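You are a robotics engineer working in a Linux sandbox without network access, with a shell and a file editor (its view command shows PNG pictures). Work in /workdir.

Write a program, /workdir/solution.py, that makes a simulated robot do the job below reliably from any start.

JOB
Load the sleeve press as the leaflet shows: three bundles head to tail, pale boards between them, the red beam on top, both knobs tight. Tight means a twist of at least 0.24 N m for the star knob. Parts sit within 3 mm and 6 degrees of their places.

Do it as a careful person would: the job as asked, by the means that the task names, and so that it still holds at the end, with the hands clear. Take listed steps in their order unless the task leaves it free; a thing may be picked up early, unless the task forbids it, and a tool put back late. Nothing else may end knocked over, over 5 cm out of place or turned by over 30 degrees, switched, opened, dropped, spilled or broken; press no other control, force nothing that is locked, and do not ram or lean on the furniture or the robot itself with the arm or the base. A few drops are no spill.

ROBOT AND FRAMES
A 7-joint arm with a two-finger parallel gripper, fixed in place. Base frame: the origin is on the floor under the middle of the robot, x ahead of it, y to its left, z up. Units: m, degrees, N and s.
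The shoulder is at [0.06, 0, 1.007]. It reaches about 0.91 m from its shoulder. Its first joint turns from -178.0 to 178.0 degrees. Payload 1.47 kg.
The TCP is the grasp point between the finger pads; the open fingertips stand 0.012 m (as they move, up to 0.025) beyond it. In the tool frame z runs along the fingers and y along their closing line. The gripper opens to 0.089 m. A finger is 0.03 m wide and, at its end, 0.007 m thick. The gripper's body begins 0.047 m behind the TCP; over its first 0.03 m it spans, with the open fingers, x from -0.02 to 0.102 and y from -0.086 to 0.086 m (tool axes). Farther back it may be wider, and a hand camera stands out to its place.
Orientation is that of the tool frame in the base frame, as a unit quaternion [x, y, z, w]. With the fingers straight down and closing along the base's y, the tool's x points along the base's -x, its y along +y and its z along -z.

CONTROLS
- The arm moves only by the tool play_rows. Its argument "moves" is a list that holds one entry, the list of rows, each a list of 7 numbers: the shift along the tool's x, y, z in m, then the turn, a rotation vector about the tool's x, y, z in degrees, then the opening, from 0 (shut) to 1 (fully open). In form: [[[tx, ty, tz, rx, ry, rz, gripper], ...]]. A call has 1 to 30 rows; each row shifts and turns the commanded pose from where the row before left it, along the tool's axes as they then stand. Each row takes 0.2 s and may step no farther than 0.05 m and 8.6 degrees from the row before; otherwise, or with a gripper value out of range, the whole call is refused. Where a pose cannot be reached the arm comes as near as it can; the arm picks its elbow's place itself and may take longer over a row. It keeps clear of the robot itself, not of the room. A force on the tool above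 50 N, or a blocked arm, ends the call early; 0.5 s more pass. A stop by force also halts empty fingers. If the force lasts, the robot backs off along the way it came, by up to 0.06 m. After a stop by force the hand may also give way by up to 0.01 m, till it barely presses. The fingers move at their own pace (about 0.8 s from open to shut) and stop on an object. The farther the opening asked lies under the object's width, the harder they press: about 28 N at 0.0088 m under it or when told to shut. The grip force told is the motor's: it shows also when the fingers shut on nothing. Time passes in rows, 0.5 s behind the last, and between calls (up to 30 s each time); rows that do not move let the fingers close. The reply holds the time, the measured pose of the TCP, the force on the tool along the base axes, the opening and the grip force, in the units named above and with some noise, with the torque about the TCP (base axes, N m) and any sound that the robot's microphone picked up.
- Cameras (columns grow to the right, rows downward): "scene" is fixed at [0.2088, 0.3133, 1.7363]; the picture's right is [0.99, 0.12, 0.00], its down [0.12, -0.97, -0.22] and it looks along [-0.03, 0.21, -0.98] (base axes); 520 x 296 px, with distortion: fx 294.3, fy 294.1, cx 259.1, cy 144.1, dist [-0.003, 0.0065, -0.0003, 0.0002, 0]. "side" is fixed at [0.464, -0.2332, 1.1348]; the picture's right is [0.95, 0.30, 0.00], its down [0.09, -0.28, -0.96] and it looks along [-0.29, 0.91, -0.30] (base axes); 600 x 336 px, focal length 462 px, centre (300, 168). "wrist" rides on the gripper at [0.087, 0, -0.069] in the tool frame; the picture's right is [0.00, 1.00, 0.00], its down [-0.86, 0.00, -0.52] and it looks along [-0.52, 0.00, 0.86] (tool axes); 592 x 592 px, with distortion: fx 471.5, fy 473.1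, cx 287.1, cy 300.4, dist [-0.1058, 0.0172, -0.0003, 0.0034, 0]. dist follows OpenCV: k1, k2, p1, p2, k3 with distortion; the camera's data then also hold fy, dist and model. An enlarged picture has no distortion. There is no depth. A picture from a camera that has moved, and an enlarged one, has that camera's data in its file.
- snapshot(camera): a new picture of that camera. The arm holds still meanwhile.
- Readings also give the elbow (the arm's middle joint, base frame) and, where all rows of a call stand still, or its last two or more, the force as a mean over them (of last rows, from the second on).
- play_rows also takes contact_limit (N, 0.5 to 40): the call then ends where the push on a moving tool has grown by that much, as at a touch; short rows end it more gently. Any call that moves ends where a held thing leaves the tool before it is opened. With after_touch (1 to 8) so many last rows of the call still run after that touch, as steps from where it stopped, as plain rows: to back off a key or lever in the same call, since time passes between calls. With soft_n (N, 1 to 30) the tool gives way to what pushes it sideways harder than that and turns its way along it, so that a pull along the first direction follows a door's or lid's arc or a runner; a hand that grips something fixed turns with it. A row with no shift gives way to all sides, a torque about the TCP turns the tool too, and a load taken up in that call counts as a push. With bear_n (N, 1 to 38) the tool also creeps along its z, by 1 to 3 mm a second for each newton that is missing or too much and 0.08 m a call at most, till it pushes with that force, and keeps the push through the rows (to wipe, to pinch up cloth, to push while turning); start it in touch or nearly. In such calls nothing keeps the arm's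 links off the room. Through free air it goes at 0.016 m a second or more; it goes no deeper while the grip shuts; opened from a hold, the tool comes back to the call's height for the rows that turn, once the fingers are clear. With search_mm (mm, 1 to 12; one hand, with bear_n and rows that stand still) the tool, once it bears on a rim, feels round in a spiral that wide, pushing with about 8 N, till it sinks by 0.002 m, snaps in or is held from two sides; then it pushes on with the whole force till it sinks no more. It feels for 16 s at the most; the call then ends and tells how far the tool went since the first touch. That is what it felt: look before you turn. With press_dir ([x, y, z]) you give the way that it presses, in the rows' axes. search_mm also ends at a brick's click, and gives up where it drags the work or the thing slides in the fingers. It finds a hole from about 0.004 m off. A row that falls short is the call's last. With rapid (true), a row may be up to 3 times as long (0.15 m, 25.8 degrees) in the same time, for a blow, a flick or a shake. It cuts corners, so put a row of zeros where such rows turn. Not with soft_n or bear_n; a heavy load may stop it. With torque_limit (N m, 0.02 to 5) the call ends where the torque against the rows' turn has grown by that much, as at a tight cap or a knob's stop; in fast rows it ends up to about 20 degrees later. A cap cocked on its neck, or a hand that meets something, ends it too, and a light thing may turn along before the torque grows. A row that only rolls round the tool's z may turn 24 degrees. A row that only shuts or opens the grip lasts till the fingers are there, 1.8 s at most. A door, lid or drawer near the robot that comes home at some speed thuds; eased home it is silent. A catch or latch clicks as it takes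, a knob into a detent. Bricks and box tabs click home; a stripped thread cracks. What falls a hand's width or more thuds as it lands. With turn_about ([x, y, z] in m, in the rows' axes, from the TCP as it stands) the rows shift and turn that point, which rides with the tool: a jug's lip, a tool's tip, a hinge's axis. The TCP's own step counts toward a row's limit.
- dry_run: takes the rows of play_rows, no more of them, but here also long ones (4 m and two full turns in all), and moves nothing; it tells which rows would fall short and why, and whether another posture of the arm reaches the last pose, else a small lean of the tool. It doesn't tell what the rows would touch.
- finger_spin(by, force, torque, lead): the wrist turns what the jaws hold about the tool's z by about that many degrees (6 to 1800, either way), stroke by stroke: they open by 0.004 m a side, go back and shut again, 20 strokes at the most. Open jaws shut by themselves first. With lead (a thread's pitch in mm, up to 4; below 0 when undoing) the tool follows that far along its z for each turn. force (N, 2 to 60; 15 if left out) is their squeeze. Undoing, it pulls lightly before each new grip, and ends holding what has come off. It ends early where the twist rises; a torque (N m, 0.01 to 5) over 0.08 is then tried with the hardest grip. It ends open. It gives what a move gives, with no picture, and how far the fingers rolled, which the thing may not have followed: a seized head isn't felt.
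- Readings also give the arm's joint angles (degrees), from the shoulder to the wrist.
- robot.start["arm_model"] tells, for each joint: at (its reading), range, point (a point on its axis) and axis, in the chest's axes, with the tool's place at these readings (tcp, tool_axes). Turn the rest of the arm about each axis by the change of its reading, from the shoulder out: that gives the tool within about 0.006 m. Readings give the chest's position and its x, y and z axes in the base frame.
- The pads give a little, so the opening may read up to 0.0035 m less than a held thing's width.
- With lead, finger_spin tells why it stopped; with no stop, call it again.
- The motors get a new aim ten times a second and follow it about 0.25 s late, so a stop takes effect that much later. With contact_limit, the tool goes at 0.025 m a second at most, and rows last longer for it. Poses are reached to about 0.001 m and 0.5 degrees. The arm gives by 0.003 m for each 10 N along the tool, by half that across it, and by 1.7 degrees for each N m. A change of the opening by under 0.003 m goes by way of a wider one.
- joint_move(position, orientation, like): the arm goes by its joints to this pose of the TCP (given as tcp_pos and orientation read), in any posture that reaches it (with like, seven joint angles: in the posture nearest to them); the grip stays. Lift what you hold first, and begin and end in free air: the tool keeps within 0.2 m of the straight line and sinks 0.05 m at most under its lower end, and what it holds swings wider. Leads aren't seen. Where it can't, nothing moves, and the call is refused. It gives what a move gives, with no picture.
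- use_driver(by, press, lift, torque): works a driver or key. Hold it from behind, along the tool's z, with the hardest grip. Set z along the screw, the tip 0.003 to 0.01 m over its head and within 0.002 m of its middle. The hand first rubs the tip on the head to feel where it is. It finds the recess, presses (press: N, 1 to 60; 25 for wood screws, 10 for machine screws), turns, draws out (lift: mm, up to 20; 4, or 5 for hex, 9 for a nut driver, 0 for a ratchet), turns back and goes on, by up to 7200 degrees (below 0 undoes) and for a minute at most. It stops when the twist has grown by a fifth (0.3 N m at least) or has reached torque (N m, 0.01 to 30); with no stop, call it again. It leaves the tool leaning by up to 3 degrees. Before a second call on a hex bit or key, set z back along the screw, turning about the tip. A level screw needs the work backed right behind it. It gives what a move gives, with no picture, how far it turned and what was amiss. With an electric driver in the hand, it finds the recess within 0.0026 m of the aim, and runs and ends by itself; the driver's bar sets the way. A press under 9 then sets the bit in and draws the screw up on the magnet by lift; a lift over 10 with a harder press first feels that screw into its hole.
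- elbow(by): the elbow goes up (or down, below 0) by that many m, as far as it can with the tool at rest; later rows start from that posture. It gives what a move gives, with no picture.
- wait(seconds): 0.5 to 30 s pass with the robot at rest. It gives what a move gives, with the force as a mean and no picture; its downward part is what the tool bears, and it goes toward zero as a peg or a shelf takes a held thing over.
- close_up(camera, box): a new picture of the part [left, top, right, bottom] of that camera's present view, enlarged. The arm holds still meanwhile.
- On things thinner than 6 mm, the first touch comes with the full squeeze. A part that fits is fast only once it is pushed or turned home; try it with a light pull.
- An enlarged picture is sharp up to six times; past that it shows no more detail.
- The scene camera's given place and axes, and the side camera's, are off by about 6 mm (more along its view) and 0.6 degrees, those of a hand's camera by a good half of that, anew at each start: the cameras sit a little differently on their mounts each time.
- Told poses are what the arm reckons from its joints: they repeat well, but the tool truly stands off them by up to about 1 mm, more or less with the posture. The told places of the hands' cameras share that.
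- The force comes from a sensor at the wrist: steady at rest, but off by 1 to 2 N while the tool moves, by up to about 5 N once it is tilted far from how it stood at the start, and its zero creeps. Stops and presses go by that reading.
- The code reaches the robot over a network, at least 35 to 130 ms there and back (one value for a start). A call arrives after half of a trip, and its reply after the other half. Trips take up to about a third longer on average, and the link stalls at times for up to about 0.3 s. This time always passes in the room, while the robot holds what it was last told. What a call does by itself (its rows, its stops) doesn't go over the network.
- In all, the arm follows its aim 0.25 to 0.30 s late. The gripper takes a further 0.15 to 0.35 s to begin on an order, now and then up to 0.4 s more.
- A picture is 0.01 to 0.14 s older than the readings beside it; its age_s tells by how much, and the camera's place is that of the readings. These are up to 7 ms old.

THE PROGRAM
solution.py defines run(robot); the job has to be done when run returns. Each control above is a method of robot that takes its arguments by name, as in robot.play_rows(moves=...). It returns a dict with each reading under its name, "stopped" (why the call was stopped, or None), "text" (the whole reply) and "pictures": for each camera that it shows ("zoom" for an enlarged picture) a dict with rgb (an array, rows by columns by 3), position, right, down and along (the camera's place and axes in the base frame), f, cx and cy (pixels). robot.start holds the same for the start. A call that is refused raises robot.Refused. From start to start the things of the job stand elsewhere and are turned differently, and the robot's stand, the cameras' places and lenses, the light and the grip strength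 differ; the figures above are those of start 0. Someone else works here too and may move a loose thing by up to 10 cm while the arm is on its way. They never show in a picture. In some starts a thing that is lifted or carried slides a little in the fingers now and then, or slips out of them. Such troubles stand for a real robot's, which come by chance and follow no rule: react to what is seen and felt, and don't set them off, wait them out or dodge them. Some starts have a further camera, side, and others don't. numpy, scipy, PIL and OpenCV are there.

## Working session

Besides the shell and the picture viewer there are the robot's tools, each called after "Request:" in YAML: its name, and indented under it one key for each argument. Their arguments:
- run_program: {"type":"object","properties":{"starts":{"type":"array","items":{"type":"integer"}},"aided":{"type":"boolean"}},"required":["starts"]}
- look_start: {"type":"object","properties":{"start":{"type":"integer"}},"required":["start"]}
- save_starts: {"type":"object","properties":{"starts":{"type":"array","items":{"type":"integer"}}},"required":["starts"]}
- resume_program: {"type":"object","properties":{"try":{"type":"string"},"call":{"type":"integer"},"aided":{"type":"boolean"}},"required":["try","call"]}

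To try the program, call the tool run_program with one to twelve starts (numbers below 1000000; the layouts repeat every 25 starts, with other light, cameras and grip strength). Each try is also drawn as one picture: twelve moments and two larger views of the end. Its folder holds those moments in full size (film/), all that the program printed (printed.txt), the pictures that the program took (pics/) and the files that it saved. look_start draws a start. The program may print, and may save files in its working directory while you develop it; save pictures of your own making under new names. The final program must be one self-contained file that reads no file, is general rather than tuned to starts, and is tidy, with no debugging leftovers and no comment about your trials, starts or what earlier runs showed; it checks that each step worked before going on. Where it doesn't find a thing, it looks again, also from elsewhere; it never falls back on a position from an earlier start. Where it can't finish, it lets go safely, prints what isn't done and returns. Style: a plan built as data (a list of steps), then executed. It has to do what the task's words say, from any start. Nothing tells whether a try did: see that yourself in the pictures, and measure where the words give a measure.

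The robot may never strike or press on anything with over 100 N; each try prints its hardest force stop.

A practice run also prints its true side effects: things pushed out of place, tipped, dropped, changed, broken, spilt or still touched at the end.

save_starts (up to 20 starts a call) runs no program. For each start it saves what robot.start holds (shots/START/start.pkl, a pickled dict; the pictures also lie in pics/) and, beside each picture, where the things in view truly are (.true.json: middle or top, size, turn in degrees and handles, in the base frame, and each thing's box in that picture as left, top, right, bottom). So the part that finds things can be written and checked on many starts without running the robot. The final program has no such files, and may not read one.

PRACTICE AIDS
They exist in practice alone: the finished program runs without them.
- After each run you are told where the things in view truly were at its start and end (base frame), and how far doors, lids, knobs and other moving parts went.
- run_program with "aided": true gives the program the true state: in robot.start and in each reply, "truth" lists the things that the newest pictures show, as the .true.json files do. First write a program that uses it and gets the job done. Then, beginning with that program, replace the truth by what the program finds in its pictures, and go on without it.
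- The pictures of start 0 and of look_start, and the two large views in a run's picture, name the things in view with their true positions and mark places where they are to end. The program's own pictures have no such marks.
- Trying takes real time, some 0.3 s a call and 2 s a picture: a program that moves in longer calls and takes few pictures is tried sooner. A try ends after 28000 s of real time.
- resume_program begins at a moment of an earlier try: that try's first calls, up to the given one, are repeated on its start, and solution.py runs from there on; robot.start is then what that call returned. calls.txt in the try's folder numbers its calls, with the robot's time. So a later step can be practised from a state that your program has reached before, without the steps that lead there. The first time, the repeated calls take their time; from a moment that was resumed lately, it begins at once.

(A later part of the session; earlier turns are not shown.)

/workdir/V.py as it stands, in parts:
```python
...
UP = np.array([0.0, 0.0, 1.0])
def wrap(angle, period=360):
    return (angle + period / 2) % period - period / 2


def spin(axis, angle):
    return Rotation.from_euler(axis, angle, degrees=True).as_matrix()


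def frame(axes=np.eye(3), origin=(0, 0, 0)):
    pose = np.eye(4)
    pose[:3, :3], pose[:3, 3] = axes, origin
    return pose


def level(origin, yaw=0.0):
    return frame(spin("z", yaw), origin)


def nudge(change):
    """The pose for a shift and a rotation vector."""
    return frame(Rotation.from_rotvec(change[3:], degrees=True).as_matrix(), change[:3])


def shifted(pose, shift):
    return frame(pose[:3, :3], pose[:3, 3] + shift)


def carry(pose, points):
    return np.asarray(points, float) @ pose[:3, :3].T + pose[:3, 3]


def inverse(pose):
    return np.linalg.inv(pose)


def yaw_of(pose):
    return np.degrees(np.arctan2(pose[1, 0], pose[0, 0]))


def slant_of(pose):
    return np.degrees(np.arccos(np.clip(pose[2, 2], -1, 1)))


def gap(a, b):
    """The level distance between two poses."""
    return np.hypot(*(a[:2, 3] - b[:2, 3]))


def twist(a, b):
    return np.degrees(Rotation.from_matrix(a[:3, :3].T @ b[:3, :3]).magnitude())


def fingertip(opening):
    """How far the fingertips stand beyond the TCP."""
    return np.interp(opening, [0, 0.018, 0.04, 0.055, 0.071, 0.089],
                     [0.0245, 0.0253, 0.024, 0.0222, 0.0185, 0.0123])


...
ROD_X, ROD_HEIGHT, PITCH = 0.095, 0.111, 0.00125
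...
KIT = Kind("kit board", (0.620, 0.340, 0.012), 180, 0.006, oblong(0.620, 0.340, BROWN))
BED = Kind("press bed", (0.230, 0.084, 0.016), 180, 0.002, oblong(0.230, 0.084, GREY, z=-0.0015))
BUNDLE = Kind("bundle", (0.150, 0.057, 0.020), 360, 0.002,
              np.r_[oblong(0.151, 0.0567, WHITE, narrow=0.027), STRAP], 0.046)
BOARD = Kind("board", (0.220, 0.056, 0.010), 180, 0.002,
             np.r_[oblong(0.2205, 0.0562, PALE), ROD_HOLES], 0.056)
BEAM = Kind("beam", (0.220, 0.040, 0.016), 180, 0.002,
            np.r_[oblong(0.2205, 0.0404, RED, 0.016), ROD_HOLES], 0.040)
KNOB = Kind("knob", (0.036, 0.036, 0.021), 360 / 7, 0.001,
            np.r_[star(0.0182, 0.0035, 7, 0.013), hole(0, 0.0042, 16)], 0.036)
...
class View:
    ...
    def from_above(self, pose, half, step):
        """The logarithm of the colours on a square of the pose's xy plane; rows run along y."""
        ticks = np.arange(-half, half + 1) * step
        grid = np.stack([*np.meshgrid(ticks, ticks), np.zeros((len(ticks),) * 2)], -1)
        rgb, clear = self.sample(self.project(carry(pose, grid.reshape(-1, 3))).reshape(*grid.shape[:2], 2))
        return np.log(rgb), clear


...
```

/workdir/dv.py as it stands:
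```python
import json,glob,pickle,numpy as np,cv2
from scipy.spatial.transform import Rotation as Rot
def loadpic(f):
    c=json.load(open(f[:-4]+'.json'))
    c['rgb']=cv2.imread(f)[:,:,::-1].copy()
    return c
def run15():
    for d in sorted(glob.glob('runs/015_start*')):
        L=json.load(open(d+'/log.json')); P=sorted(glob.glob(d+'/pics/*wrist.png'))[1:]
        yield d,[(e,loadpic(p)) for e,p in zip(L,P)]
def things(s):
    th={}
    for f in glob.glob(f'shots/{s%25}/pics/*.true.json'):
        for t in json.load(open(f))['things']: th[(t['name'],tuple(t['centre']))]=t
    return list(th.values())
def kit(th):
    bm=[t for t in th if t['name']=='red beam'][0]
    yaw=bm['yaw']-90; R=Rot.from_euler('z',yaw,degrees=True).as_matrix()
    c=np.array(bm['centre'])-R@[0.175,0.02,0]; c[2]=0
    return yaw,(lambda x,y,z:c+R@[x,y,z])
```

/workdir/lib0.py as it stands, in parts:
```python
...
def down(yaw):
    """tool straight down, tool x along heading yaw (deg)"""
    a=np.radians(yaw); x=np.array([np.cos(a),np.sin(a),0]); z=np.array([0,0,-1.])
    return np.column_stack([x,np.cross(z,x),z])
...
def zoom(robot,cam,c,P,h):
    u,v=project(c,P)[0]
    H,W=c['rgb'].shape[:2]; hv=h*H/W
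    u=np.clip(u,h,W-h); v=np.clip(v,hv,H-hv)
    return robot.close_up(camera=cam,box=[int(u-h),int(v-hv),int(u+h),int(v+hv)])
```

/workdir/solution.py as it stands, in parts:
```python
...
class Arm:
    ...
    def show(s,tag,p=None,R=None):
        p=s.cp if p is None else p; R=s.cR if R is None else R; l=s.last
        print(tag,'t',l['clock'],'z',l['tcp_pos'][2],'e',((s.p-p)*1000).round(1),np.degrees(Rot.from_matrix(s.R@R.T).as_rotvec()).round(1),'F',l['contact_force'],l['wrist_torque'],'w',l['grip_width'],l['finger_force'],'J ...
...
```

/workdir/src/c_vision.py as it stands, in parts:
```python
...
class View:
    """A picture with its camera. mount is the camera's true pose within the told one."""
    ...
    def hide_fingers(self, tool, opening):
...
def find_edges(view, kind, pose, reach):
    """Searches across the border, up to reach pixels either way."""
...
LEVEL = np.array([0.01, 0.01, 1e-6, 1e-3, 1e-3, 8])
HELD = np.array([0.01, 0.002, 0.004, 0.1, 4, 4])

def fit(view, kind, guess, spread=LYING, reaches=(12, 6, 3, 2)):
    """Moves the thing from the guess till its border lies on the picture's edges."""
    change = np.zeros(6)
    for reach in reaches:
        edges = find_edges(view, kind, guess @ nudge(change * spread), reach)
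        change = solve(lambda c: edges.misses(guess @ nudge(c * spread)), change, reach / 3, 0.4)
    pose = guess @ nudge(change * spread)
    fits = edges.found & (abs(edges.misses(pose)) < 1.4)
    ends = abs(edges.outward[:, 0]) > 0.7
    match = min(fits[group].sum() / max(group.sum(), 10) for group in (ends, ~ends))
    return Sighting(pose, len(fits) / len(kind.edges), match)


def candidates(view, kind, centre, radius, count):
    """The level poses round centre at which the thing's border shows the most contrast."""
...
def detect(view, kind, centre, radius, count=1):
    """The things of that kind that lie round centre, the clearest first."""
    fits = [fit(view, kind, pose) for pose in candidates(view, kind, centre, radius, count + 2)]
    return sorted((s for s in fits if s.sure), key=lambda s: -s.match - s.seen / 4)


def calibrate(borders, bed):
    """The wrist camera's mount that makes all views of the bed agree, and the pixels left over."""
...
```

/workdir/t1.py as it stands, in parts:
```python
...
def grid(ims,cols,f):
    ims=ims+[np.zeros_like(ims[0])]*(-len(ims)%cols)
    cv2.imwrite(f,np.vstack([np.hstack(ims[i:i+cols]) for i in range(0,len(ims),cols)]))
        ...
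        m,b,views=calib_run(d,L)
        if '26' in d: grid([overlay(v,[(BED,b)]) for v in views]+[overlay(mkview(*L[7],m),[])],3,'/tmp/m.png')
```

```bash
cd /workdir; sed -i 's/reaches=(12, 6, 3, 2))/reaches=(12, 6, 3, 2.5))/; s/abs(edges.misses(pose)) < 1.4/abs(edges.misses(pose)) < 1.7/' src/c_vision.py
cat > src/d_arm.py <<'E'
# --------------------------------------------------------------------------------------- arm

SHOULDER = np.array([0.06, 0.0, 1.007])
FULL_OPENING = 0.0887
REACH = 0.644
CAMERA = np.array([0.087, 0.0, -0.069])


class Setback(Exception):
    """A step didn't go as planned."""


def hand(heading, tilt=0.0):
    """Tool axes for fingers that point down, with the camera towards heading and raised by tilt."""
    return spin("z", heading) @ np.diag([1.0, -1.0, -1.0]) @ spin("y", tilt)


def heading_of(tool):
    return np.degrees(np.arctan2(tool[0, 1], -tool[1, 1]))


def bearing(pose):
    return np.degrees(np.arctan2(pose[1, 3] - SHOULDER[1], pose[0, 3] - SHOULDER[0]))


def roll_of(tool):
    """About how far the last joint is turned."""
    return wrap(heading_of(tool) - bearing(tool))


def stretch(tool):
    """The distance that upper arm and forearm have to span; the wrist is offset by 0.076 m."""
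    span = carry(tool, (0, 0, -0.247)) - SHOULDER
    along = span @ tool[:3, 2]
    return np.hypot(np.sqrt(span @ span - along ** 2) - 0.076, along)


def reachable(tool):
    return stretch(tool) <= REACH and abs(roll_of(tool)) < 160


def drawn_in(tool):
    """The pose itself or, if it is too far out, the nearest one in reach at that height."""
    inward = -0.002 * spin("z", bearing(tool))[:, 0]
    for _ in range(150):
        if stretch(tool) <= REACH + 0.002:
            break
        tool = shifted(tool, inward)
    return tool


def at_height(pose, z):
    return shifted(pose, (z - pose[2, 3]) * UP)


def aimed_at(point, heading, tilt, distance):
    """The tool pose from which the wrist camera sees the point, a little above the fingers."""
    axes = hand(heading, tilt)
    return drawn_in(frame(axes, point - axes @ (CAMERA + distance * spin("y", -24)[:, 2])))


def hand_points(opening):
    """Points on the fingers, and points on the gripper's body and camera, in the tool frame."""
    def block(xs, ys, zs):
        axes = [np.linspace(a, b, int(np.ceil((b - a) / 0.006)) + 1) for a, b in (xs, ys, zs)]
        points = np.stack(np.meshgrid(*axes), -1).reshape(-1, 3)
        skin = np.any((points == points.min(0)) | (points == points.max(0)), 1)
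        return np.r_[points[skin], points[skin] * [1, -1, 1]]

    y, tip = opening / 2, fingertip(opening)
    fingers = np.r_[block((-0.015, 0.015), (y, y + 0.008), (tip - 0.02, tip)),
                    block((-0.015, 0.015), (y, y + 0.02), (tip - 0.04, tip - 0.022))]
    body = np.r_[block((-0.02, 0.02), (0, y + 0.042), (-0.077, tip - 0.042)),
                 block((-0.054, 0.043), (0, 0.043), (-0.15, -0.078)),
                 block((0, 0.098), (0, 0.022), (-0.08, -0.062)),
                 block((0.04, 0.11), (0, 0.022), (-0.11, -0.08))]
    return fingers, body


class Arm:
    """Moves given as poses, on top of the robot's rows."""

    def __init__(self, robot):
        self.robot = robot
        self.reply = robot.start
        self.opening = FULL_OPENING

    @property
    def pose(self):
        return frame(Rotation.from_quat(self.reply["orientation"]).as_matrix(), self.reply["tcp_pos"])

    @property
    def width(self):
        return self.reply["grip_width"]

    def do(self, control, **arguments):
        """Calls a control, and returns why it stopped early, if it did."""
        try:
            self.reply = getattr(self.robot, control)(**arguments)
        except self.robot.Refused as refusal:
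            raise Setback(f"{control} was refused: {refusal}")
        stopped = self.reply["stopped"] or ""
        if "left the tool" in stopped:
            raise Setback("the part slipped out of the fingers")
        return stopped

    def play(self, poses, **limits):
        rows, before = [], self.pose
        for pose in poses:
            step = inverse(before) @ pose
            turn = Rotation.from_matrix(step[:3, :3]).as_rotvec(degrees=True)
            rows.append([*map(float, step[:3, 3]), *map(float, turn),
                         float(min(self.opening / FULL_OPENING, 1))])
            before = pose
        return self.do("play_rows", moves=[rows], **limits)

    def path(self, goal, step):
        """A straight line, on which the hand turns the way that keeps its last joint in range."""
        start = self.pose
        turn = wrap(bearing(goal) - bearing(start)) + roll_of(goal) - roll_of(start)
        lean, lean_at_goal = (spin("z", -heading_of(p)) @ p[:3, :3] for p in (start, goal))
        bend = Rotation.from_matrix(lean.T @ lean_at_goal).as_rotvec(degrees=True)
        shift = goal[:3, 3] - start[:3, 3]
        count = int(max(np.linalg.norm(shift) / step, (abs(turn) + np.linalg.norm(bend)) / 7)) + 1
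        return [drawn_in(frame(spin("z", heading_of(start) + turn * part) @ lean
                               @ Rotation.from_rotvec(bend * part, degrees=True).as_matrix(),
                               start[:3, 3] + shift * part))
                for part in np.arange(1, count + 1) / count]

    def move(self, goal, step=0.03):
        """Goes through free air to the goal."""
        for _ in range(6):
            poses = self.path(goal, step)
            stopped = self.play((poses + poses[-1:])[:30])
            if stopped:
                raise Setback(f"the arm was stopped: {stopped}")
            if gap(self.pose, poses[-1]) < 0.005 and twist(self.pose, poses[-1]) < 3:
                return
            if len(poses) <= 30:
                self.raise_elbow()
        raise Setback("a pose was out of reach")

    def settle(self, goal):
        """Goes to the goal as exactly as the arm can."""
        for _ in range(4):
            self.move(goal)
            if np.linalg.norm((self.pose - goal)[:3, 3]) < 0.0004 and twist(self.pose, goal) < 0.3:
                return

    def feel(self, goal, force):
        """Goes slowly towards the goal, and tells whether something was met on the way."""
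        poses = self.path(goal, 0.005)
        return bool(self.play((poses + poses[-1:])[:30], contact_limit=force))

    def grip(self, opening):
        self.opening = opening
        self.play([self.pose] * 2)

    def raise_elbow(self):
        self.do("elbow", by=0.3)

    def travel(self, goal, height):
        """Goes up to the height, across, and down to the goal."""
        height = max(height, min(self.pose[2, 3], goal[2, 3]))
        if self.pose[2, 3] < height - 0.005:
            self.move(at_height(self.pose, height), 0.02)
        if abs(self.reply["joint angles"][2]) > 45:
            self.raise_elbow()
        if goal[2, 3] < height - 0.005:
            self.move(at_height(goal, height))
        self.move(goal)


E
cat > src/e_job.py <<'E'
# --------------------------------------------------------------------------------------- job

TABLE_GUESS = 0.74        # where the search for the kit begins; the bed's height is then felt
TIGHT = 0.35              # N m, well over the 0.24 N m that count as tight
ATTEMPTS = 6

# The kit, in the press frame.
KIT_TOP, RAIL_TOP, TABLE_TOP = -0.016, -0.006, -0.028
FIXTURES = ([((0, -0.03, KIT_TOP), KIT.size), ((0, 0, TABLE_TOP), (2, 2)), ((0, 0, 0), BED.size)]
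            + [((x, 0, ROD_HEIGHT), (0.008, 0.008)) for x in (-ROD_X, ROD_X)]
            + [((x, y, RAIL_TOP), (length, 0.01))
               for x, length in ((-0.22, 0.15), (0.175, 0.05)) for y in (-0.03, 0.07)]
            + [((0, y + 0.02, TABLE_TOP + 1.4 * (y - 0.14)), (0.8, 0.04))     # the leaning leaflet
               for y in (0.18, 0.22, 0.26, 0.30, 0.34)])
SUPPLY = {BUNDLE: 3, BOARD: 2, BEAM: 1, KNOB: 2}

# Where a part may be laid down for a new grip: x, y, the height of its foot, and yaw.
RESTS = {BUNDLE: [(x, -0.148, KIT_TOP, 0) for x in (0, -0.19, 0.19)],
         BOARD: [(-0.177, 0.02, RAIL_TOP, 90), (-0.262, 0.02, RAIL_TOP, 90), (-0.1, -0.14, KIT_TOP, 0)],
         BEAM: [(0.175, 0.02, RAIL_TOP, 90), (0.1, -0.14, KIT_TOP, 0)],
         KNOB: [(x, -0.13, KIT_TOP, 0) for x in (0.15, 0.05, -0.05)]}

# Views: the x and y looked at, the hand's heading and tilt, and the distance.
OVERVIEWS = [(-0.17, -0.03, 90, 28, 0.40), (0.17, -0.03, 90, 28, 0.40)]
OUTER_VIEWS = [(0, -0.16, 90, 20, 0.36), (-0.32, -0.08, 90, 28, 0.36), (0.33, -0.05, 90, 20, 0.36),
               (0, 0.09, 180, 20, 0.32)]
BED_VIEWS = [(0, 0, 45, 28, 0.28), (0, 0, 135, 20, 0.28), (0, 0, 220, 15, 0.27), (0, 0, 180, 20, 0.27)]

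# Grips, the best first: the hand's tilt, the pads' offset from the part's middle towards the
# camera, and how far the fingers reach below its top. The tilt lifts the camera over the rods.
GRIPS = {BUNDLE: [(tilt, 0, depth) for depth in (0.017, 0.012) for tilt in (13, 20, 27, 35)],
         BOARD: [(tilt, offset, depth) for depth in (0.016, 0.008) for offset in (0.022, 0.01, 0.035)
                 for tilt in (20, 25, 30, 35)],
         BEAM: [(tilt, offset, 0.014) for offset in (0.018, 0.008, 0.03) for tilt in (20, 14, 27, 35)],
         KNOB: [(tilt, 0, 0.013) for tilt in (0, 1, 2, 3, 4, 10, 20, 30)]}


@dataclass(eq=False)
class Thing:
    kind: Kind
    pose: np.ndarray


@dataclass
class Grip:
    """A way to take a part and the place that it can be brought to that way."""
    tool: np.ndarray      # in the part's frame
    opening: float
    place: np.ndarray


def tool_on(kind, way, tilt, offset, depth):
    tip, (sin, cos) = fingertip(kind.width), (np.sin(np.radians(tilt)), np.cos(np.radians(tilt)))
    origin = (offset - (tip - 0.006) * sin, 0, tip * cos + 0.015 * sin - depth)
    return level((0, 0, 0), way) @ frame(hand(0, tilt), origin)


def clearance(points, pose, size):
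    """How far the points keep from a block that reaches down from this top face."""
    local = carry(inverse(pose), points)
    return np.max(np.c_[abs(local[:, :2]) - np.array(size[:2]) / 2, local[:, 2]], 1).min()


def spine(thing):
    """Points along a thing's middle line."""
    half = (thing.kind.size[0] - thing.kind.size[1]) / 2
    return carry(thing.pose, np.linspace((-half, 0, 0), (half, 0, 0), 15))


def overlap(a, b):
    apart = np.linalg.norm((spine(a)[:, None] - spine(b))[..., :2], axis=2).min()
    return apart < 0.3 * (a.kind.size[1] + b.kind.size[1])


class Job:
    def __init__(self, robot):
        self.arm = Arm(robot)
        self.mount = np.eye(4)
        self.press = None
        self.loose = []       # the parts known to lie about
        self.stack = []       # the parts in the press, from the bed up
        self.held = None      # the part in the fingers, with its pose in the tool frame
        self.knobs = {}       # the knobs that are on their rods, by side

    # ---- looking

    def look(self):
        self.arm.do("snapshot", camera="wrist")
        view = View(self.arm.reply["pictures"]["wrist"], self.mount)
        view.hide_fingers(self.arm.pose, self.arm.width)
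        return view

    def look_from(self, x, y, heading, tilt, distance):
        self.arm.opening = FULL_OPENING
        self.travel(aimed_at(carry(self.press, (x, y, 0)), yaw_of(self.press) + heading, tilt, distance))
        return self.look()

    def travel(self, goal):
        self.arm.travel(goal, self.travel_height)

    @property
    def travel_height(self):
        return self.press[2, 3] + ROD_HEIGHT + (0.06 if self.knobs else 0.046)

    def facing_robot(self, pose):
        """The level pose whose y points away from the robot."""
        away = bearing(pose) - 90
        return level(pose[:3, 3], away + wrap(yaw_of(pose) - away, 180))

    def find_kit(self):
        """Finds the bed roughly: the kit board from the scene camera, then the bed from the wrist."""
        for swing in (0, -50, 100):
            if swing:
                pivot = level(SHOULDER)
                self.arm.move(pivot @ level((0, 0, 0), swing) @ inverse(pivot) @ self.arm.pose)
            self.arm.do("snapshot", camera="scene")
            scene = View(self.arm.reply["pictures"]["scene"])
            for kit in candidates(scene, KIT, np.r_[SHOULDER[:2], TABLE_GUESS + KIT.size[2]], 0.85, 2):
                self.press = self.facing_robot(kit) @ level((0, 0.03, -KIT_TOP))
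                beds = detect(self.look_from(0, 0, 90, 28, 0.36), BED, self.press[:3, 3], 0.12)
                if beds:
                    self.press = self.facing_robot(beds[0].pose)
                    return
        raise Setback("the press wasn't found")

    def measure_press(self):
        """Feels the bed's height, and fits the camera's mount and the bed's place to several views."""
        self.arm.opening = 0
        touch = self.press @ tool_on(KNOB, 180, 20, 0.01, 0)
        self.travel(shifted(touch, 0.02 * UP))
        if not self.arm.feel(shifted(touch, -0.02 * UP), 3):
            raise Setback("the bed wasn't felt")
        height = carry(self.arm.pose, (-0.015, 0, fingertip(0)))[2]
        self.arm.move(shifted(self.arm.pose, 0.02 * UP))

        views = [self.look_from(*view) for view in OVERVIEWS + BED_VIEWS]
        beds = [detect(view, BED, self.press[:3, 3], 0.03) for view in views]
        borders = [find_edges(view, BED, bed[0].pose, 2) for view, bed in zip(views, beds) if bed]
        if len(borders) < 4:
            raise Setback("the bed wasn't seen well")
        self.mount, error = calibrate(borders, at_height(self.press, height))
        for view in views:
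            view.mount = self.mount
        # The last view has the posture in which parts are put in, so the arm's own errors cancel.
        bed = fit(views[-1], BED, at_height(self.press, height), LEVEL, (20, 12, 6, 3, 2.5))
        if error > 1.5 or not bed.sure:
            raise Setback("the views of the bed disagree")
        self.press = self.facing_robot(bed.pose)
        self.list_parts(views[:len(OVERVIEWS)])

    def wanted(self, kind):
        """How many parts of that kind should still lie about."""
        return SUPPLY[kind] - sum(thing.kind is kind for thing in [*self.stack, *self.knobs.values()])

    def list_parts(self, views):
        """Notes the loose parts in the views; of two that overlap, the better fit counts."""
        sightings = []
        for view in views:
            for kind in filter(self.wanted, SUPPLY):
                top = self.press[2, 3] + kind.size[2] + RESTS[kind][0][2]
                eye, along = view.pose[:3, 3], view.pose[:3, 2]
                centre = eye + along * (top - eye[2]) / along[2]
                sightings += [(kind, s) for s in detect(view, kind, centre, 0.24, self.wanted(kind))]
        self.loose = []
        for kind, sighting in sorted(sightings, key=lambda s: -s[1].match - s[1].seen / 4):
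            thing = Thing(kind, self.resting(kind, sighting.pose))
            if (sum(other.kind is kind for other in self.loose) < self.wanted(kind)
                    and carry(inverse(self.press), thing.pose[:3, 3])[1] < 0.18
                    and not any(overlap(thing, other) for other in self.loose + self.stack)):
                self.loose.append(thing)

    def survey(self):
        """Looks over the kit, and farther round it as long as a part is missing."""
        views = [self.look_from(*view) for view in OVERVIEWS]
        self.list_parts(views)
        for view in OUTER_VIEWS:
            if len(self.loose) < sum(map(self.wanted, SUPPLY)):
                views.append(self.look_from(*view))
                self.list_parts(views)

    def resting(self, kind, pose):
        """A pose that is nearly flat on the kit, its rails or the table is taken to be so."""
        if slant_of(pose) < 2.5:
            pose = level(pose[:3, 3], yaw_of(pose))
            for support in (KIT_TOP, TABLE_TOP, *[RAIL_TOP] * (kind in (BOARD, BEAM))):
                top = self.press[2, 3] + support + kind.size[2]
                if abs(pose[2, 3] - top) < 0.0045:
                    return at_height(pose, top)
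        return pose

    def follow(self, thing):
        """Measures a loose part anew in a wrist picture, and returns how far it was off."""
        view = self.look()
        sighting = fit(view, thing.kind, thing.pose)
        if sighting.match < 0.8:
            sighting = max([sighting, *detect(view, thing.kind, thing.pose[:3, 3], 0.03)],
                           key=lambda s: s.match)
        if not sighting.sure:
            raise Setback(f"the {thing.kind.name} is no longer where it was")
        pose = self.resting(thing.kind, sighting.pose)
        if not np.allclose(pose, sighting.pose):
            pose = fit(view, thing.kind, pose, LEVEL, (3, 2.5)).pose
        turn = yaw_of(pose) - yaw_of(thing.pose)
        pose = pose @ level((0, 0, 0), wrap(turn, thing.kind.period) - turn)
        off = np.linalg.norm(carry(pose, thing.kind.edges[:, :3])
                             - carry(thing.pose, thing.kind.edges[:, :3]), axis=1).max()
        thing.pose = pose
        return off

    def measure_held(self):
        """Measures how the part sits in the fingers."""
        kind, view = self.held.kind, self.look()
        if abs(self.arm.width - kind.width) > 0.006:
            raise Setback(f"the {kind.name} isn't between the fingers")
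        guess = self.arm.pose @ self.held.pose
        sighting = fit(view, kind, guess, HELD)
        if sighting.match < 0.8:
            slid = [guess @ nudge((x, 0, 0, 0, pitch, 0)) for x in (-0.008, 0, 0.008) for pitch in (-6, 0, 6)]
            sighting = max([sighting, *(fit(view, kind, pose, HELD, (24, 12, 6, 3, 2.5)) for pose in slid)],
                           key=lambda s: s.match)
        if sighting.match < 0.5:
            raise Setback(f"the {kind.name} can't be made out in the fingers")
        self.held.pose = inverse(self.arm.pose) @ sighting.pose

    # ---- planning grips

    def is_free(self, tool, opening, part):
        """Whether the hand can come down to this pose without touching anything but the part."""
        blocks = [(self.press @ level(top), size) for top, size in FIXTURES]
        for thing in self.loose + self.stack:
            if thing is not part and thing.kind is BUNDLE:
                blocks += [(thing.pose @ level((x, 0, 0)), (0.03, 0.045 + 0.2 * x))
                           for x in (-0.06, -0.03, 0, 0.03, 0.06)]
            elif thing is not part:
                blocks.append((thing.pose, thing.kind.size))
        fingers, body = (carry(tool, points) for points in hand_points(opening))
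        return all(clearance(fingers, *block) > 0.001 and clearance(body, *block) > 0.003
                   for block in blocks)

    def plan_grip(self, part, places):
        """The best grip that takes the part to one of the places, or None."""
        kind = part.kind
        ways = np.arange(0, 360, 15) if kind is KNOB else (0, 180)
        for spare in (0.018, 0.009):
            for shape in GRIPS[kind]:
                options = []
                for way in ways:
                    tool = tool_on(kind, way, *shape)
                    for place in places:
                        put = place @ tool
                        if kind is KNOB:
                            place = place @ level((0, 0, 0), bearing(put) - heading_of(put))
                            put = place @ tool
                        take = part.pose @ tool
                        over = shifted(put, self.entry_rise(kind, place) * UP)
                        if all(map(reachable, (take, shifted(take, 0.03 * UP), put, over))):
                            cost = abs(roll_of(take)) + 3 * abs(wrap(heading_of(put) - yaw_of(self.press) - 170))
                            options.append((cost, take, put, Grip(tool, kind.width + spare, place)))
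                for _, take, put, grip in sorted(options, key=lambda option: option[0]):
                    if all(self.is_free(pose, opening, part) for pose in (take, put)
                           for opening in (kind.width, grip.opening)):
                        return grip
        return None

    def entry_rise(self, kind, place):
        """How far above its place a part is lined up: just over the rods if it goes onto them."""
        if kind in (BOARD, BEAM) and gap(place, self.press) < 0.01:
            return self.press[2, 3] + ROD_HEIGHT + 0.005 + kind.size[2] - place[2, 3]
        return 0.004 if kind is KNOB else 0.012

    def rests(self, part):
        """The free places where the part may be laid down."""
        poses = [self.press @ level((x, y, foot + part.kind.size[2]), yaw + way)
                 for x, y, foot, yaw in RESTS[part.kind] for way in (0, 180)]
        outline = part.kind.edges[:, :3] - 0.005 * UP
        return [pose for pose in poses
                if all(clearance(carry(pose, outline), other.pose, other.kind.size) > 0.004
                       and gap(pose, other.pose) > 0.03 for other in self.loose if other is not part)]

    # ---- handling

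    def pick(self, part, places):
        """Takes the part with a grip that suits one of the places, and returns that place."""
        arm, kind = self.arm, part.kind
        for rise in (0.10, 0.035):
            for _ in range(3):
                grip = self.plan_grip(part, places)
                if grip is None:
                    raise Setback(f"there is no room to grip the {kind.name}")
                arm.opening = grip.opening
                above = drawn_in(shifted(part.pose @ grip.tool, rise * UP))
                if gap(above, arm.pose) < 0.04 and twist(above, arm.pose) < 16:
                    arm.move(above)
                else:
                    self.travel(above)
                if self.follow(part) < 0.008:
                    break
        take = part.pose @ grip.tool
        arm.move(shifted(take, 0.028 * UP))
        if arm.feel(take, 5) and arm.pose[2, 3] > take[2, 3] + 0.003:
            raise Setback(f"the fingers met something beside the {kind.name}")
        lying = part.pose
        self.follow(part)
        shift = (inverse(lying) @ part.pose)[:2, 3]
        if np.linalg.norm(shift) > 0.004:
            raise Setback(f"the {kind.name} was moved")
        arm.grip(0)
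        self.loose.remove(part)
        self.held = Thing(kind, inverse(grip.tool))
        if abs(arm.width - kind.width) > 0.006:
            raise Setback(f"the fingers missed the {kind.name}")
        arm.move(shifted(arm.pose, 0.012 * UP), 0.004)
        return grip.place

    def tool_for(self, place):
        """The tool pose that brings the held part to the place."""
        if self.held.kind is not KNOB:
            return place @ inverse(self.held.pose)
        return shifted(self.arm.pose, place[:3, 3] - (self.arm.pose @ self.held.pose)[:3, 3])

    def line_up(self, place):
        """Brings the held part just over the place, allowing for how it sits in the fingers."""
        arm, kind = self.arm, self.held.kind
        entry = shifted(place, self.entry_rise(kind, place) * UP)
        over = at_height(entry @ inverse(self.held.pose), self.travel_height)
        self.travel(over)
        self.measure_held()
        for _ in range(3):
            if not self.is_free(self.tool_for(place), kind.width + 0.004, None):
                raise Setback(f"the {kind.name} has slid too far in the fingers")
            if kind is KNOB and slant_of(arm.pose @ self.held.pose) > 6:
                raise Setback("the knob sits askew in the fingers")
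            arm.settle(self.tool_for(entry))
            self.measure_held()
            now = arm.pose @ self.held.pose
            if gap(now, entry) < 0.0008 and (kind is KNOB or twist(now, entry) < 0.7):
                return
        if gap(now, entry) > 0.002:
            raise Setback(f"the {kind.name} can't be lined up")

    def lower(self, place):
        """Lowers the held part till it bears on something, and returns how far that is above the place."""
        arm = self.arm
        goal = shifted(self.tool_for(place), -0.004 * UP)
        arm.feel(goal, 4)
        return (arm.pose @ self.held.pose)[2, 3] - place[2, 3]

    def let_go(self):
        arm, kind = self.arm, self.held.kind
        thing = Thing(kind, arm.pose @ self.held.pose)
        self.held = None
        arm.grip(kind.width + 0.014)
        arm.move(shifted(arm.pose, 0.03 * UP), 0.01)
        return thing

    def lay_down(self, place):
        """Sets the held part down on the kit."""
        self.travel(shifted(place @ inverse(self.held.pose), 0.035 * UP))
        self.arm.feel(shifted(self.tool_for(place), -0.006 * UP), 4)
        self.loose.append(self.let_go())

    def fetch(self, kind, places):
        """Takes a loose part of that kind, if need be by way of a resting place, for one of the places."""
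        for _ in range(3):
            parts = sorted((part for part in self.loose if part.kind is kind), key=self.precedence)
            if not parts:
                raise Setback(f"no {kind.name} was found")
            for part in parts:
                if self.plan_grip(part, places):
                    return self.pick(part, places)
            for part in parts:
                rests = [rest for rest in self.rests(part) if gap(rest, part.pose) > 0.005]
                if self.plan_grip(part, rests):
                    self.lay_down(self.pick(part, rests))
                    break
        raise Setback(f"no {kind.name} can be gripped")

    def precedence(self, part):
        """Bundles are taken from left to right, other parts from the press outwards."""
        x = carry(inverse(self.press), part.pose[:3, 3])[0]
        return x if part.kind is BUNDLE else abs(x)

    def recover(self):
        """Frees the hand after a setback, and looks where the parts now are."""
        if self.press is None:
            return
        self.free_hand()
        self.survey()

    def free_hand(self):
        arm = self.arm
        arm.do("wait", seconds=0.5)
        if self.held and arm.width > 0.015:
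            rests = self.rests(self.held)
            self.lay_down(min(rests, key=lambda rest: abs(roll_of(rest @ inverse(self.held.pose)))))
        self.held = None
        arm.move(at_height(arm.pose, max(arm.pose[2, 3], self.travel_height)), 0.015)

    # ---- the steps

    def stack_up(self, kind, yaw=0):
        """Lays a part on the stack. A bundle's wide end points to yaw."""
        height = sum(thing.kind.size[2] for thing in self.stack) + kind.size[2]
        places = [self.press @ level((0, 0, height), turn) for turn in np.arange(yaw, yaw + 360, kind.period)]
        place = self.fetch(kind, places)
        self.line_up(place)
        short = self.lower(place)
        if short > 0.003:
            raise Setback(f"the {kind.name} stopped {short * 1000:.0f} mm above its place")
        thing = self.let_go()
        self.arm.move(at_height(self.arm.pose, self.travel_height))
        sighting = fit(self.look(), kind, place)
        self.stack.append(Thing(kind, place))

    def rod_top(self, side):
        return self.press @ level((side * ROD_X, 0, ROD_HEIGHT))

    def knob_gap(self, side):
        """How far the knob's foot is above the beam."""
        return self.knobs[side].pose[2, 3] - KNOB.size[2] - self.stack[-1].pose[2, 3]

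    def screw_on(self, side):
        """Sets a knob on a rod and runs it down to just above the beam."""
        arm = self.arm
        place = self.fetch(KNOB, [shifted(self.rod_top(side), KNOB.size[2] * UP)])
        self.line_up(place)
        self.lower(place)
        arm.play([arm.pose] * 5, bear_n=8, search_mm=4)
        knob = arm.pose @ self.held.pose
        if place[2, 3] - knob[2, 3] < 0.005:
            raise Setback("the knob didn't go onto the rod")
        self.knobs[side] = Thing(KNOB, knob)
        self.tools[side] = arm.pose
        self.held = None
        turn = 360 * (self.knob_gap(side) - 0.0012) / PITCH
        for _ in range(2):
            arm.do("finger_spin", by=turn / 2, lead=PITCH * 1000)
        self.tools[side] = arm.pose
        arm.opening = 0.052
        arm.move(shifted(arm.pose, 0.025 * UP), 0.01)

    def tighten(self, side):
        arm = self.arm
        tool = self.tools[side]
        arm.opening = 0.052
        self.travel(shifted(tool, 0.02 * UP))
        arm.settle(tool)
        for _ in range(2):
            arm.do("finger_spin", by=900, lead=PITCH * 1000, torque=TIGHT)
            if "torque asked for" in arm.reply["text"]:
                break
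        self.tools[side] = frame(tool[:3, :3], arm.pose[:3, 3])
        arm.move(shifted(arm.pose, 0.025 * UP), 0.01)

    def stand_clear(self):
        self.look_from(0, -0.05, 90, 20, 0.33)

    tools = {}


LEFT, RIGHT = -1, 1
PLAN = [
    ("find the press", Job.find_kit),
    ("measure the press", Job.measure_press),
    ("lay the first bundle, wide end to the right", Job.stack_up, BUNDLE, 0),
    ("lay the first board", Job.stack_up, BOARD),
    ("lay the second bundle, wide end to the left", Job.stack_up, BUNDLE, 180),
    ("lay the second board", Job.stack_up, BOARD),
    ("lay the third bundle, wide end to the right", Job.stack_up, BUNDLE, 0),
    ("lay the red beam", Job.stack_up, BEAM),
    ("screw on the left knob", Job.screw_on, LEFT),
    ("screw on the right knob", Job.screw_on, RIGHT),
    ("tighten the right knob", Job.tighten, RIGHT),
    ("tighten the left knob", Job.tighten, LEFT),
    ("check the right knob", Job.tighten, RIGHT),
    ("check the left knob", Job.tighten, LEFT),
    ("take the hand away", Job.stand_clear),
]


def carry_out(job, name, action, *arguments):
    """Does one step, with new tries after setbacks, and tells whether it worked."""
    for attempt in range(ATTEMPTS):
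        try:
            if attempt:
                job.recover()
            action(job, *arguments)
            return True
        except Setback as setback:
            print(f"{name}: {setback}")
    return False


def run(robot):
    job = Job(robot)
    for number, step in enumerate(PLAN):
        if not carry_out(job, *step):
            carry_out(job, "let go", Job.free_hand)
            print("Not done:", "; ".join(name for name, *_ in PLAN[number:]))
            return
    print("The press is loaded and both knobs are tight.")
E
cat > dbg.py <<'E'


# ---- dev hooks
import time as _t, sys as _sys
_LOG=open('dbg.txt','w',buffering=1); _J=[None]
def _p(*a): print(*a,file=_LOG)
def _f(pose):
    j=_J[0]
    if j is not None and j.press is not None: pose=inverse(j.press)@pose
    e=Rotation.from_matrix(pose[:3,:3]).as_euler('ZYX',degrees=True)
    return '[%.1f %.1f %.1f | %.1f p%.1f r%.1f]'%(*pose[:3,3]*1000,*e)
def _ft(pose):
    j=_J[0]
    if j is not None and j.press is not None: pose=inverse(j.press)@pose
    return '[%.1f %.1f %.1f | h%.1f t%.1f]'%(*pose[:3,3]*1000,heading_of(pose),np.degrees(np.arcsin(pose[2,0])))
_init=Job.__init__
def _i(self,robot): _init(self,robot); _J[0]=self
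Job.__init__=_i
_do=Arm.do; _N=[0]
_STD=('clock','tcp_pos','orientation','contact_force','wrist_torque','grip_width','finger_force','joint angles','elbow','chest position','chest axes','mean force','stops so far',"joints allow a turn about the tool's z of",'truth')
def _d(self,control,**k):
    try: return _do(self,control,**k)
    finally:
        _N[0]+=1; r=self.reply
        ex=' / '.join(l for l in r['text'].split('\n') if l.split(':')[0] not in _STD)
        f=_sys._getframe(1); names=[]
        while f and len(names)<4: names.append(f.f_code.co_name); f=f.f_back
        names=[n for n in names if n not in('play','_w','<listcomp>')]
        kk={a:(round(b,1) if isinstance(b,float) else b) for a,b in k.items() if a!='moves'}
        if control!='snapshot':
            _p(f"  {_N[0]} t{r['clock']:.0f} {'<'.join(names[:3])} {len(k['moves'][0]) if 'moves' in k else control} {kk or ''} {_ft(self.pose)} w{r['grip_width']*1000:.1f} F{r['contact_force']} J{np.round(r['joint angles']).astype(int).tolist()} S{stretch(self.pose):.3f} {ex[:260]}")
        else: _p(f"  {_N[0]} snapshot {k['camera']} {'<'.join(names[1:3])}")
Arm.do=_d
def _wrap(name,show):
    f=getattr(Job,name)
    def _w(self,*a,**k):
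        r=f(self,*a,**k); _p('>',name,show(self,r,*a)); return r
    setattr(Job,name,_w)
    for i,s in enumerate(PLAN):
        if s[1] is f: PLAN[i]=(s[0],_w,*s[2:])
_wrap('measure_press',lambda s,r:f"press {(s.press[:3,3]*1000).round(1)} {yaw_of(s.press):.2f} mount {(s.mount[:3,3]*1000).round(1)} {Rotation.from_matrix(s.mount[:3,:3]).as_rotvec(degrees=True).round(2)}")
_wrap('list_parts',lambda s,r,v:' '.join(t.kind.name+_f(t.pose) for t in s.loose))
_wrap('follow',lambda s,r,t:f"{t.kind.name} {_f(t.pose)} off {r*1000:.1f}")
_wrap('measure_held',lambda s,r:f"{s.held.kind.name} {_f(s.arm.pose@s.held.pose)} in hand {(s.held.pose[:3,3]*1000).round(1)}")
_wrap('lower',lambda s,r,p:f"short {r*1000:.1f} {_f(s.arm.pose@s.held.pose)}")
_fit=fit
def fit(view,kind,guess,*a,**k):
    r=_fit(view,kind,guess,*a,**k); n=_sys._getframe(1).f_code.co_name
    if n not in('detect','<listcomp>','<genexpr>'): _p(f"    fit {n} {kind.name} {_f(r.pose)} {r.seen:.2f}/{r.match:.2f}")
    return r
_co=carry_out
def carry_out(job,name,*a):
    _p('=====',name); return _co(job,name,*a)
_print=print
def print(*a,**k):
    _print(*a,**k)
    if 'file' not in k: _print('!!!',*a,file=_LOG)
E
cat > build.sh <<'E'
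#!/bin/bash
cd /workdir; cat src/[a-e]_*.py > V.py; cp V.py solution.py
[ "$1" = final ] || cat dbg.py >> solution.py
python3 -c "import ast;ast.parse(open('solution.py').read())"
E
chmod +x build.sh; ./build.sh
cat > t8.py <<'E'
from dv import *
from V import *
import time
class R: start={}
for s in range(25):
    th=things(s); yaw,K=kit(th); j=Job(R()); j.press=level(K(0,0,.768),yaw)
    for t in th:
        k={'yellow':BUNDLE,'pale':BOARD,'red':BEAM,'star':KNOB}.get(t['name'].split()[0])
        if k: j.loose.append(Thing(k,level([*t['centre'][:2],t['foot_top_z'][1]],t['yaw'])))
    out=[]; t0=time.time()
    for kind,y in ((BUNDLE,0),(BOARD,0),(BUNDLE,180),(BOARD,0),(BUNDLE,0),(BEAM,0),(KNOB,-1),(KNOB,1)):
        h=sum(t.kind.size[2] for t in j.stack)+kind.size[2]
        places=[j.press@level((0,0,h),t) for t in np.arange(y,y+360,kind.period)] if kind is not KNOB else [shifted(j.rod_top(y),.021*UP)]
        parts=sorted((p for p in j.loose if p.kind is kind),key=j.precedence)
        for i,p in enumerate(parts):
            g=j.plan_grip(p,places)
            if g: break
        if g:
            tk,pt=p.pose@g.tool,g.place@g.tool
            out.append(f"{kind.name[:2]}{i or ''} {wrap(heading_of(tk)-yaw):.0f}>{wrap(heading_of(pt)-yaw):.0f} t{np.degrees(np.arcsin(tk[2,0])):.0f} {g.tool[0,3]*1000:.0f},{g.tool[2,3]*1000:.0f}{'n' if g.opening-kind.width<.01 else ''}")
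        else: out.append(kind.name+' NONE '+str(bool(j.plan_grip(p,j.rests(p)))))
        j.loose.remove(p)
        if kind is not KNOB: j.stack.append(Thing(kind,places[0]))
    print(s,' | '.join(out),round(time.time()-t0,1))
E
python3 t8.py
```

```text
0 bu -177>-180 t13 4,9 | bo 90>-180 t20 17,10n | bu -2>-180 t13 -4,9 | board NONE True | bu -176>-180 t13 4,9 | beam NONE False | kn 90>121 t0 0,11 | kn 83>106 t0 0,11 3.5
1 bu -177>-180 t13 4,9 | bo 90>-180 t20 17,10n | bu -2>-180 t13 -4,9 | board NONE True | bu -176>-180 t13 4,9 | beam NONE False | kn 89>128 t0 0,11 | kn 96>113 t0 0,11 2.3
2 bu -177>-180 t13 4,9 | bo 90>-180 t20 17,10n | bu -20>-180 t13 -4,9 | bo 90>-180 t25 15,10 | bu -176>-180 t13 4,9 | beam NONE False | kn 105>131 t0 0,11 | kn 93>115 t0 0,11 2.0
3 bu -177>-180 t13 4,9 | bo 90>-180 t20 17,10n | bu -35>-180 t13 -4,9 | bo 90>-180 t20 17,10 | bu -176>-180 t13 4,9 | beam NONE False | kn 90>126 t0 0,11 | kn 92>109 t0 0,11 2.1
4 bu -177>-180 t13 4,9 | bo 90>-180 t20 17,10n | bu -2>-180 t13 -4,9 | bo 90>-180 t20 17,10 | bu -176>-180 t13 4,9 | beam NONE False | kn 90>128 t0 0,11 | kn 90>110 t0 0,11 3.7
5 bu -177>-180 t13 4,9 | bo 90>-180 t20 17,10n | bu -26>-180 t13 -4,9 | bo 90>-180 t20 17,10 | bu -176>-180 t13 4,9 | beam NONE False | kn 75>115 t0 0,11 | kn 75>97 t0 0,11 2.1
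6 bu -177>-180 t13 4,9 | bo 90>-180 t20 17,10n | bu 93>-180 t13 -4,9 | bo 90>-180 t25 15,10 | bu -176>-180 t13 4,9 | beam NONE False | kn 85>123 t0 0,11 | kn 97>107 t0 0,11 2.1
7 bu -177>-180 t13 4,9 | bo 90>-180 t20 17,10n | bu -113>-180 t13 -4,9 | board NONE True | bu -176>-180 t13 4,9 | beam NONE False | kn 90>116 t3 -0,12 | kn 90>100 t0 0,11 1.8
8 bu -177>-180 t13 4,9 | bo 90>-180 t20 17,10n | bu -2>-180 t13 -4,9 | board NONE True | bu -176>-180 t13 4,9 | beam NONE False | kn 90>116 t3 -0,12 | kn 90>100 t0 0,11 2.1
9 bu -177>-180 t13 4,9 | bo 90>-180 t20 17,10n | bu -8>-180 t13 -4,9 | bo 90>-180 t20 17,10 | bu -176>-180 t13 4,9 | beam NONE False | kn 81>113 t0 0,11 | kn 75>96 t0 0,11 2.7
10 bu -177>-180 t13 4,9 | bo 90>-180 t20 17,10n | bu -2>-180 t13 -4,9 | bo 90>-180 t20 17,10 | bu -176>-180 t13 4,9 | beam NONE False | kn 75>115 t0 0,11 | kn 75>97 t0 0,11 2.7
11 bu -177>-180 t13 4,9 | bo 90>-180 t20 17,10n | bu -2>-180 t13 -4,9 | bo 90>-180 t20 17,10 | bu -176>-180 t13 4,9 | beam NONE False | kn 90>126 t0 0,11 | kn 90>109 t0 0,11 2.8
12 bu -177>-180 t13 4,9 | bo 90>-180 t20 17,10n | bu 55>-180 t13 -4,9 | bo 90>-180 t20 17,10 | bu -176>-180 t13 4,9 | beam NONE False | kn 84>120 t0 0,11 | kn 81>102 t0 0,11 2.2
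13 bu -177>-180 t13 4,9 | bo 90>-180 t20 17,10n | bu -2>-180 t13 -4,9 | bo 90>-180 t25 15,10 | bu -176>-180 t13 4,9 | beam NONE False | kn 90>123 t0 0,11 | kn 92>107 t0 0,11 2.3
14 bu -177>-180 t13 4,9 | bo 90>-180 t20 17,10n | bu -2>-180 t13 -4,9 | bo 90>-180 t20 17,10 | bu -176>-180 t13 4,9 | beam NONE False | kn 90>128 t0 0,11 | kn 90>110 t0 0,11 3.6
15 bu -177>-180 t13 4,9 | bo 90>-180 t20 17,10n | bu -2>-180 t13 -4,9 | bo 90>-180 t25 15,10 | bu -176>-180 t13 4,9 | beam NONE False | kn 87>117 t0 0,11 | kn 81>101 t0 0,11 2.3
16 bu 173>-180 t13 4,9 | bo 90>-180 t20 17,10n | bu -2>-180 t13 -4,9 | bo 90>-180 t25 15,10 | bu -176>-180 t13 4,9 | beam NONE False | kn 83>117 t0 0,11 | kn 90>101 t0 0,11 2.2
17 bu -177>-180 t13 4,9 | bo 90>-180 t20 17,10n | bu -2>-180 t13 -4,9 | board NONE True | bu 169>-180 t13 4,9 | beam NONE False | kn 87>121 t0 0,11 | kn 90>106 t0 0,11 3.7
18 bu -177>-180 t13 4,9 | bo 90>-180 t20 17,10n | bu 89>-180 t13 -4,9 | bo 90>-180 t20 17,10 | bu -176>-180 t13 4,9 | beam NONE False | kn 87>126 t0 0,11 | kn 90>109 t0 0,11 2.3
19 bu -177>-180 t13 4,9 | bo 90>-180 t20 17,10n | bu -2>-180 t13 -4,9 | bo 90>-180 t20 17,10 | bu -176>-180 t13 4,9 | beam NONE False | kn 90>120 t0 0,11 | kn 92>102 t0 0,11 2.4
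20 bu -177>-180 t13 4,9 | bo 90>-180 t20 17,10n | bu 116>0 t13 4,9 | bo 90>-180 t20 17,10 | bu -176>-180 t13 4,9 | beam NONE False | kn 90>124 t0 0,11 | kn 90>105 t0 0,11 3.1
21 bu -177>-180 t13 4,9 | bo1 90>-180 t25 15,10 | bu -2>-180 t13 -4,9 | board NONE False | bu -176>-180 t13 4,9 | beam NONE False | kn 75>112 t0 0,11 | kn 75>96 t0 0,11 5.4
22 bu -177>-180 t13 4,9 | bo 90>-180 t20 17,10n | bu -2>-180 t13 -4,9 | bo 90>-180 t25 15,10 | bu -176>-180 t13 4,9 | beam NONE False | kn 90>117 t0 0,11 | kn 90>101 t0 0,11 2.1
23 bu -177>-180 t13 4,9 | bo 90>-180 t20 17,10n | bu -2>-180 t13 -4,9 | bo 90>-180 t25 15,10 | bu -176>-180 t13 4,9 | beam NONE False | kn 90>123 t0 0,11 | kn 90>107 t0 0,11 2.2
24 bu -177>-180 t13 4,9 | bo 90>-180 t20 17,10n | bu 60>-180 t13 -4,9 | board NONE True | bu -176>-180 t13 4,9 | beam NONE False | kn 90>121 t0 0,11 | kn 90>106 t0 0,11 3.4
```

```bash
cd /workdir; cat V.py > solution.py; cat >> solution.py <<'E'
def run(robot):
    a=Arm(robot); c=robot.start['pictures']['side']
    p=np.array(c['position'])+0.42*spin('z',np.degrees(np.arctan2(c['along'][1],c['along'][0])))[:,0]; p[2]=1.03
    h=np.degrees(np.arctan2(c['along'][1],c['along'][0]))
    import json; log=[]
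    for hh,w in ((h,.0887),(h,.058),(h,.04),(h+90,.058)):
        a.opening=w; a.move(frame(hand(hh),p)); a.grip(w)
        r=robot.close_up(camera='side',box=[150,0,450,168]); log.append((a.pose.tolist(),a.width))
    json.dump(log,open('log.json','w'))
E
```

```text
(no output)
```

Request:
run_program:
  starts: [0]

```text
start 0: the program ran to its end; ended at 14 s after 12 calls; force stops 0; side effects: none; picture: runs/016_start0/film.png
truly, at the start (base frame, m): yellow strapped bundle middle [0.054, 0.634, 0.762], turned -42.0 degrees; pale pressing board middle [0.122, 0.804, 0.767], turned 45.0 degrees; yellow strapped bundle middle [0.189, 0.5, 0.762], turned -47.0 degrees; pale pressing board middle [0.182, 0.744, 0.767], turned 45.0 degrees; yellow strapped bundle middle [0.323, 0.366, 0.762], turned -41.0 degrees; red beam middle [0.431, 0.495, 0.77], turned 45.0 degrees; star knob middle [0.456, 0.4, 0.762], turned -45.0 degrees; star knob middle [0.526, 0.468, 0.762], turned -37.0 degrees; press kit board middle [0.272, 0.583, 0.751], turned -45.0 degrees; iron press bed middle [0.293, 0.605, 0.816], turned -45.0 degrees
truly, at the end (base frame, m): yellow strapped bundle middle [0.054, 0.634, 0.762], turned -42.0 degrees; pale pressing board middle [0.122, 0.804, 0.767], turned 45.0 degrees; yellow strapped bundle middle [0.189, 0.5, 0.762], turned -47.0 degrees; pale pressing board middle [0.182, 0.744, 0.767], turned 45.0 degrees; yellow strapped bundle middle [0.323, 0.366, 0.762], turned -41.0 degrees; red beam middle [0.431, 0.495, 0.77], turned 45.0 degrees; star knob middle [0.456, 0.4, 0.762], turned -45.0 degrees; star knob middle [0.526, 0.468, 0.762], turned -37.0 degrees
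```

```bash
cd /workdir; cat > t9.py <<'E'
from dv import *
from V import *
from t1 import grid
L=json.load(open('runs/016_start0/log.json')); ims=[]
for (T,w),f in zip(L,sorted(glob.glob('runs/016_start0/pics/*zoom.png'))):
    v=View(loadpic(f)); T=np.array(T)
    P=T@frame(np.array([[0,1,0],[0,0,1],[1,0,0.]]).T if len(ims)<3 else np.array([[1,0,0],[0,0,1],[0,-1,0.]]).T,(0,0,-.04))
    c,_=v.from_above(P,240,.0005); im=np.clip((np.exp(c)-8)*1.8,0,255)[:,:,::-1].astype(np.uint8).copy()
    for k in range(-120,121,20):
        cv2.line(im,(240+2*k,0),(240+2*k,480),(0,255,0),1); cv2.putText(im,str(k),(240+2*k,12),0,.35,(0,0,255))
        cv2.line(im,(0,240+2*k),(480,240+2*k),(0,255,0),1); cv2.putText(im,str(k-40),(0,240+2*k),0,.35,(0,0,255))
    ims.append(im[:420])
grid(ims,2,'/tmp/m.png')
E
python3 t9.py
```

```text
(no output)
```

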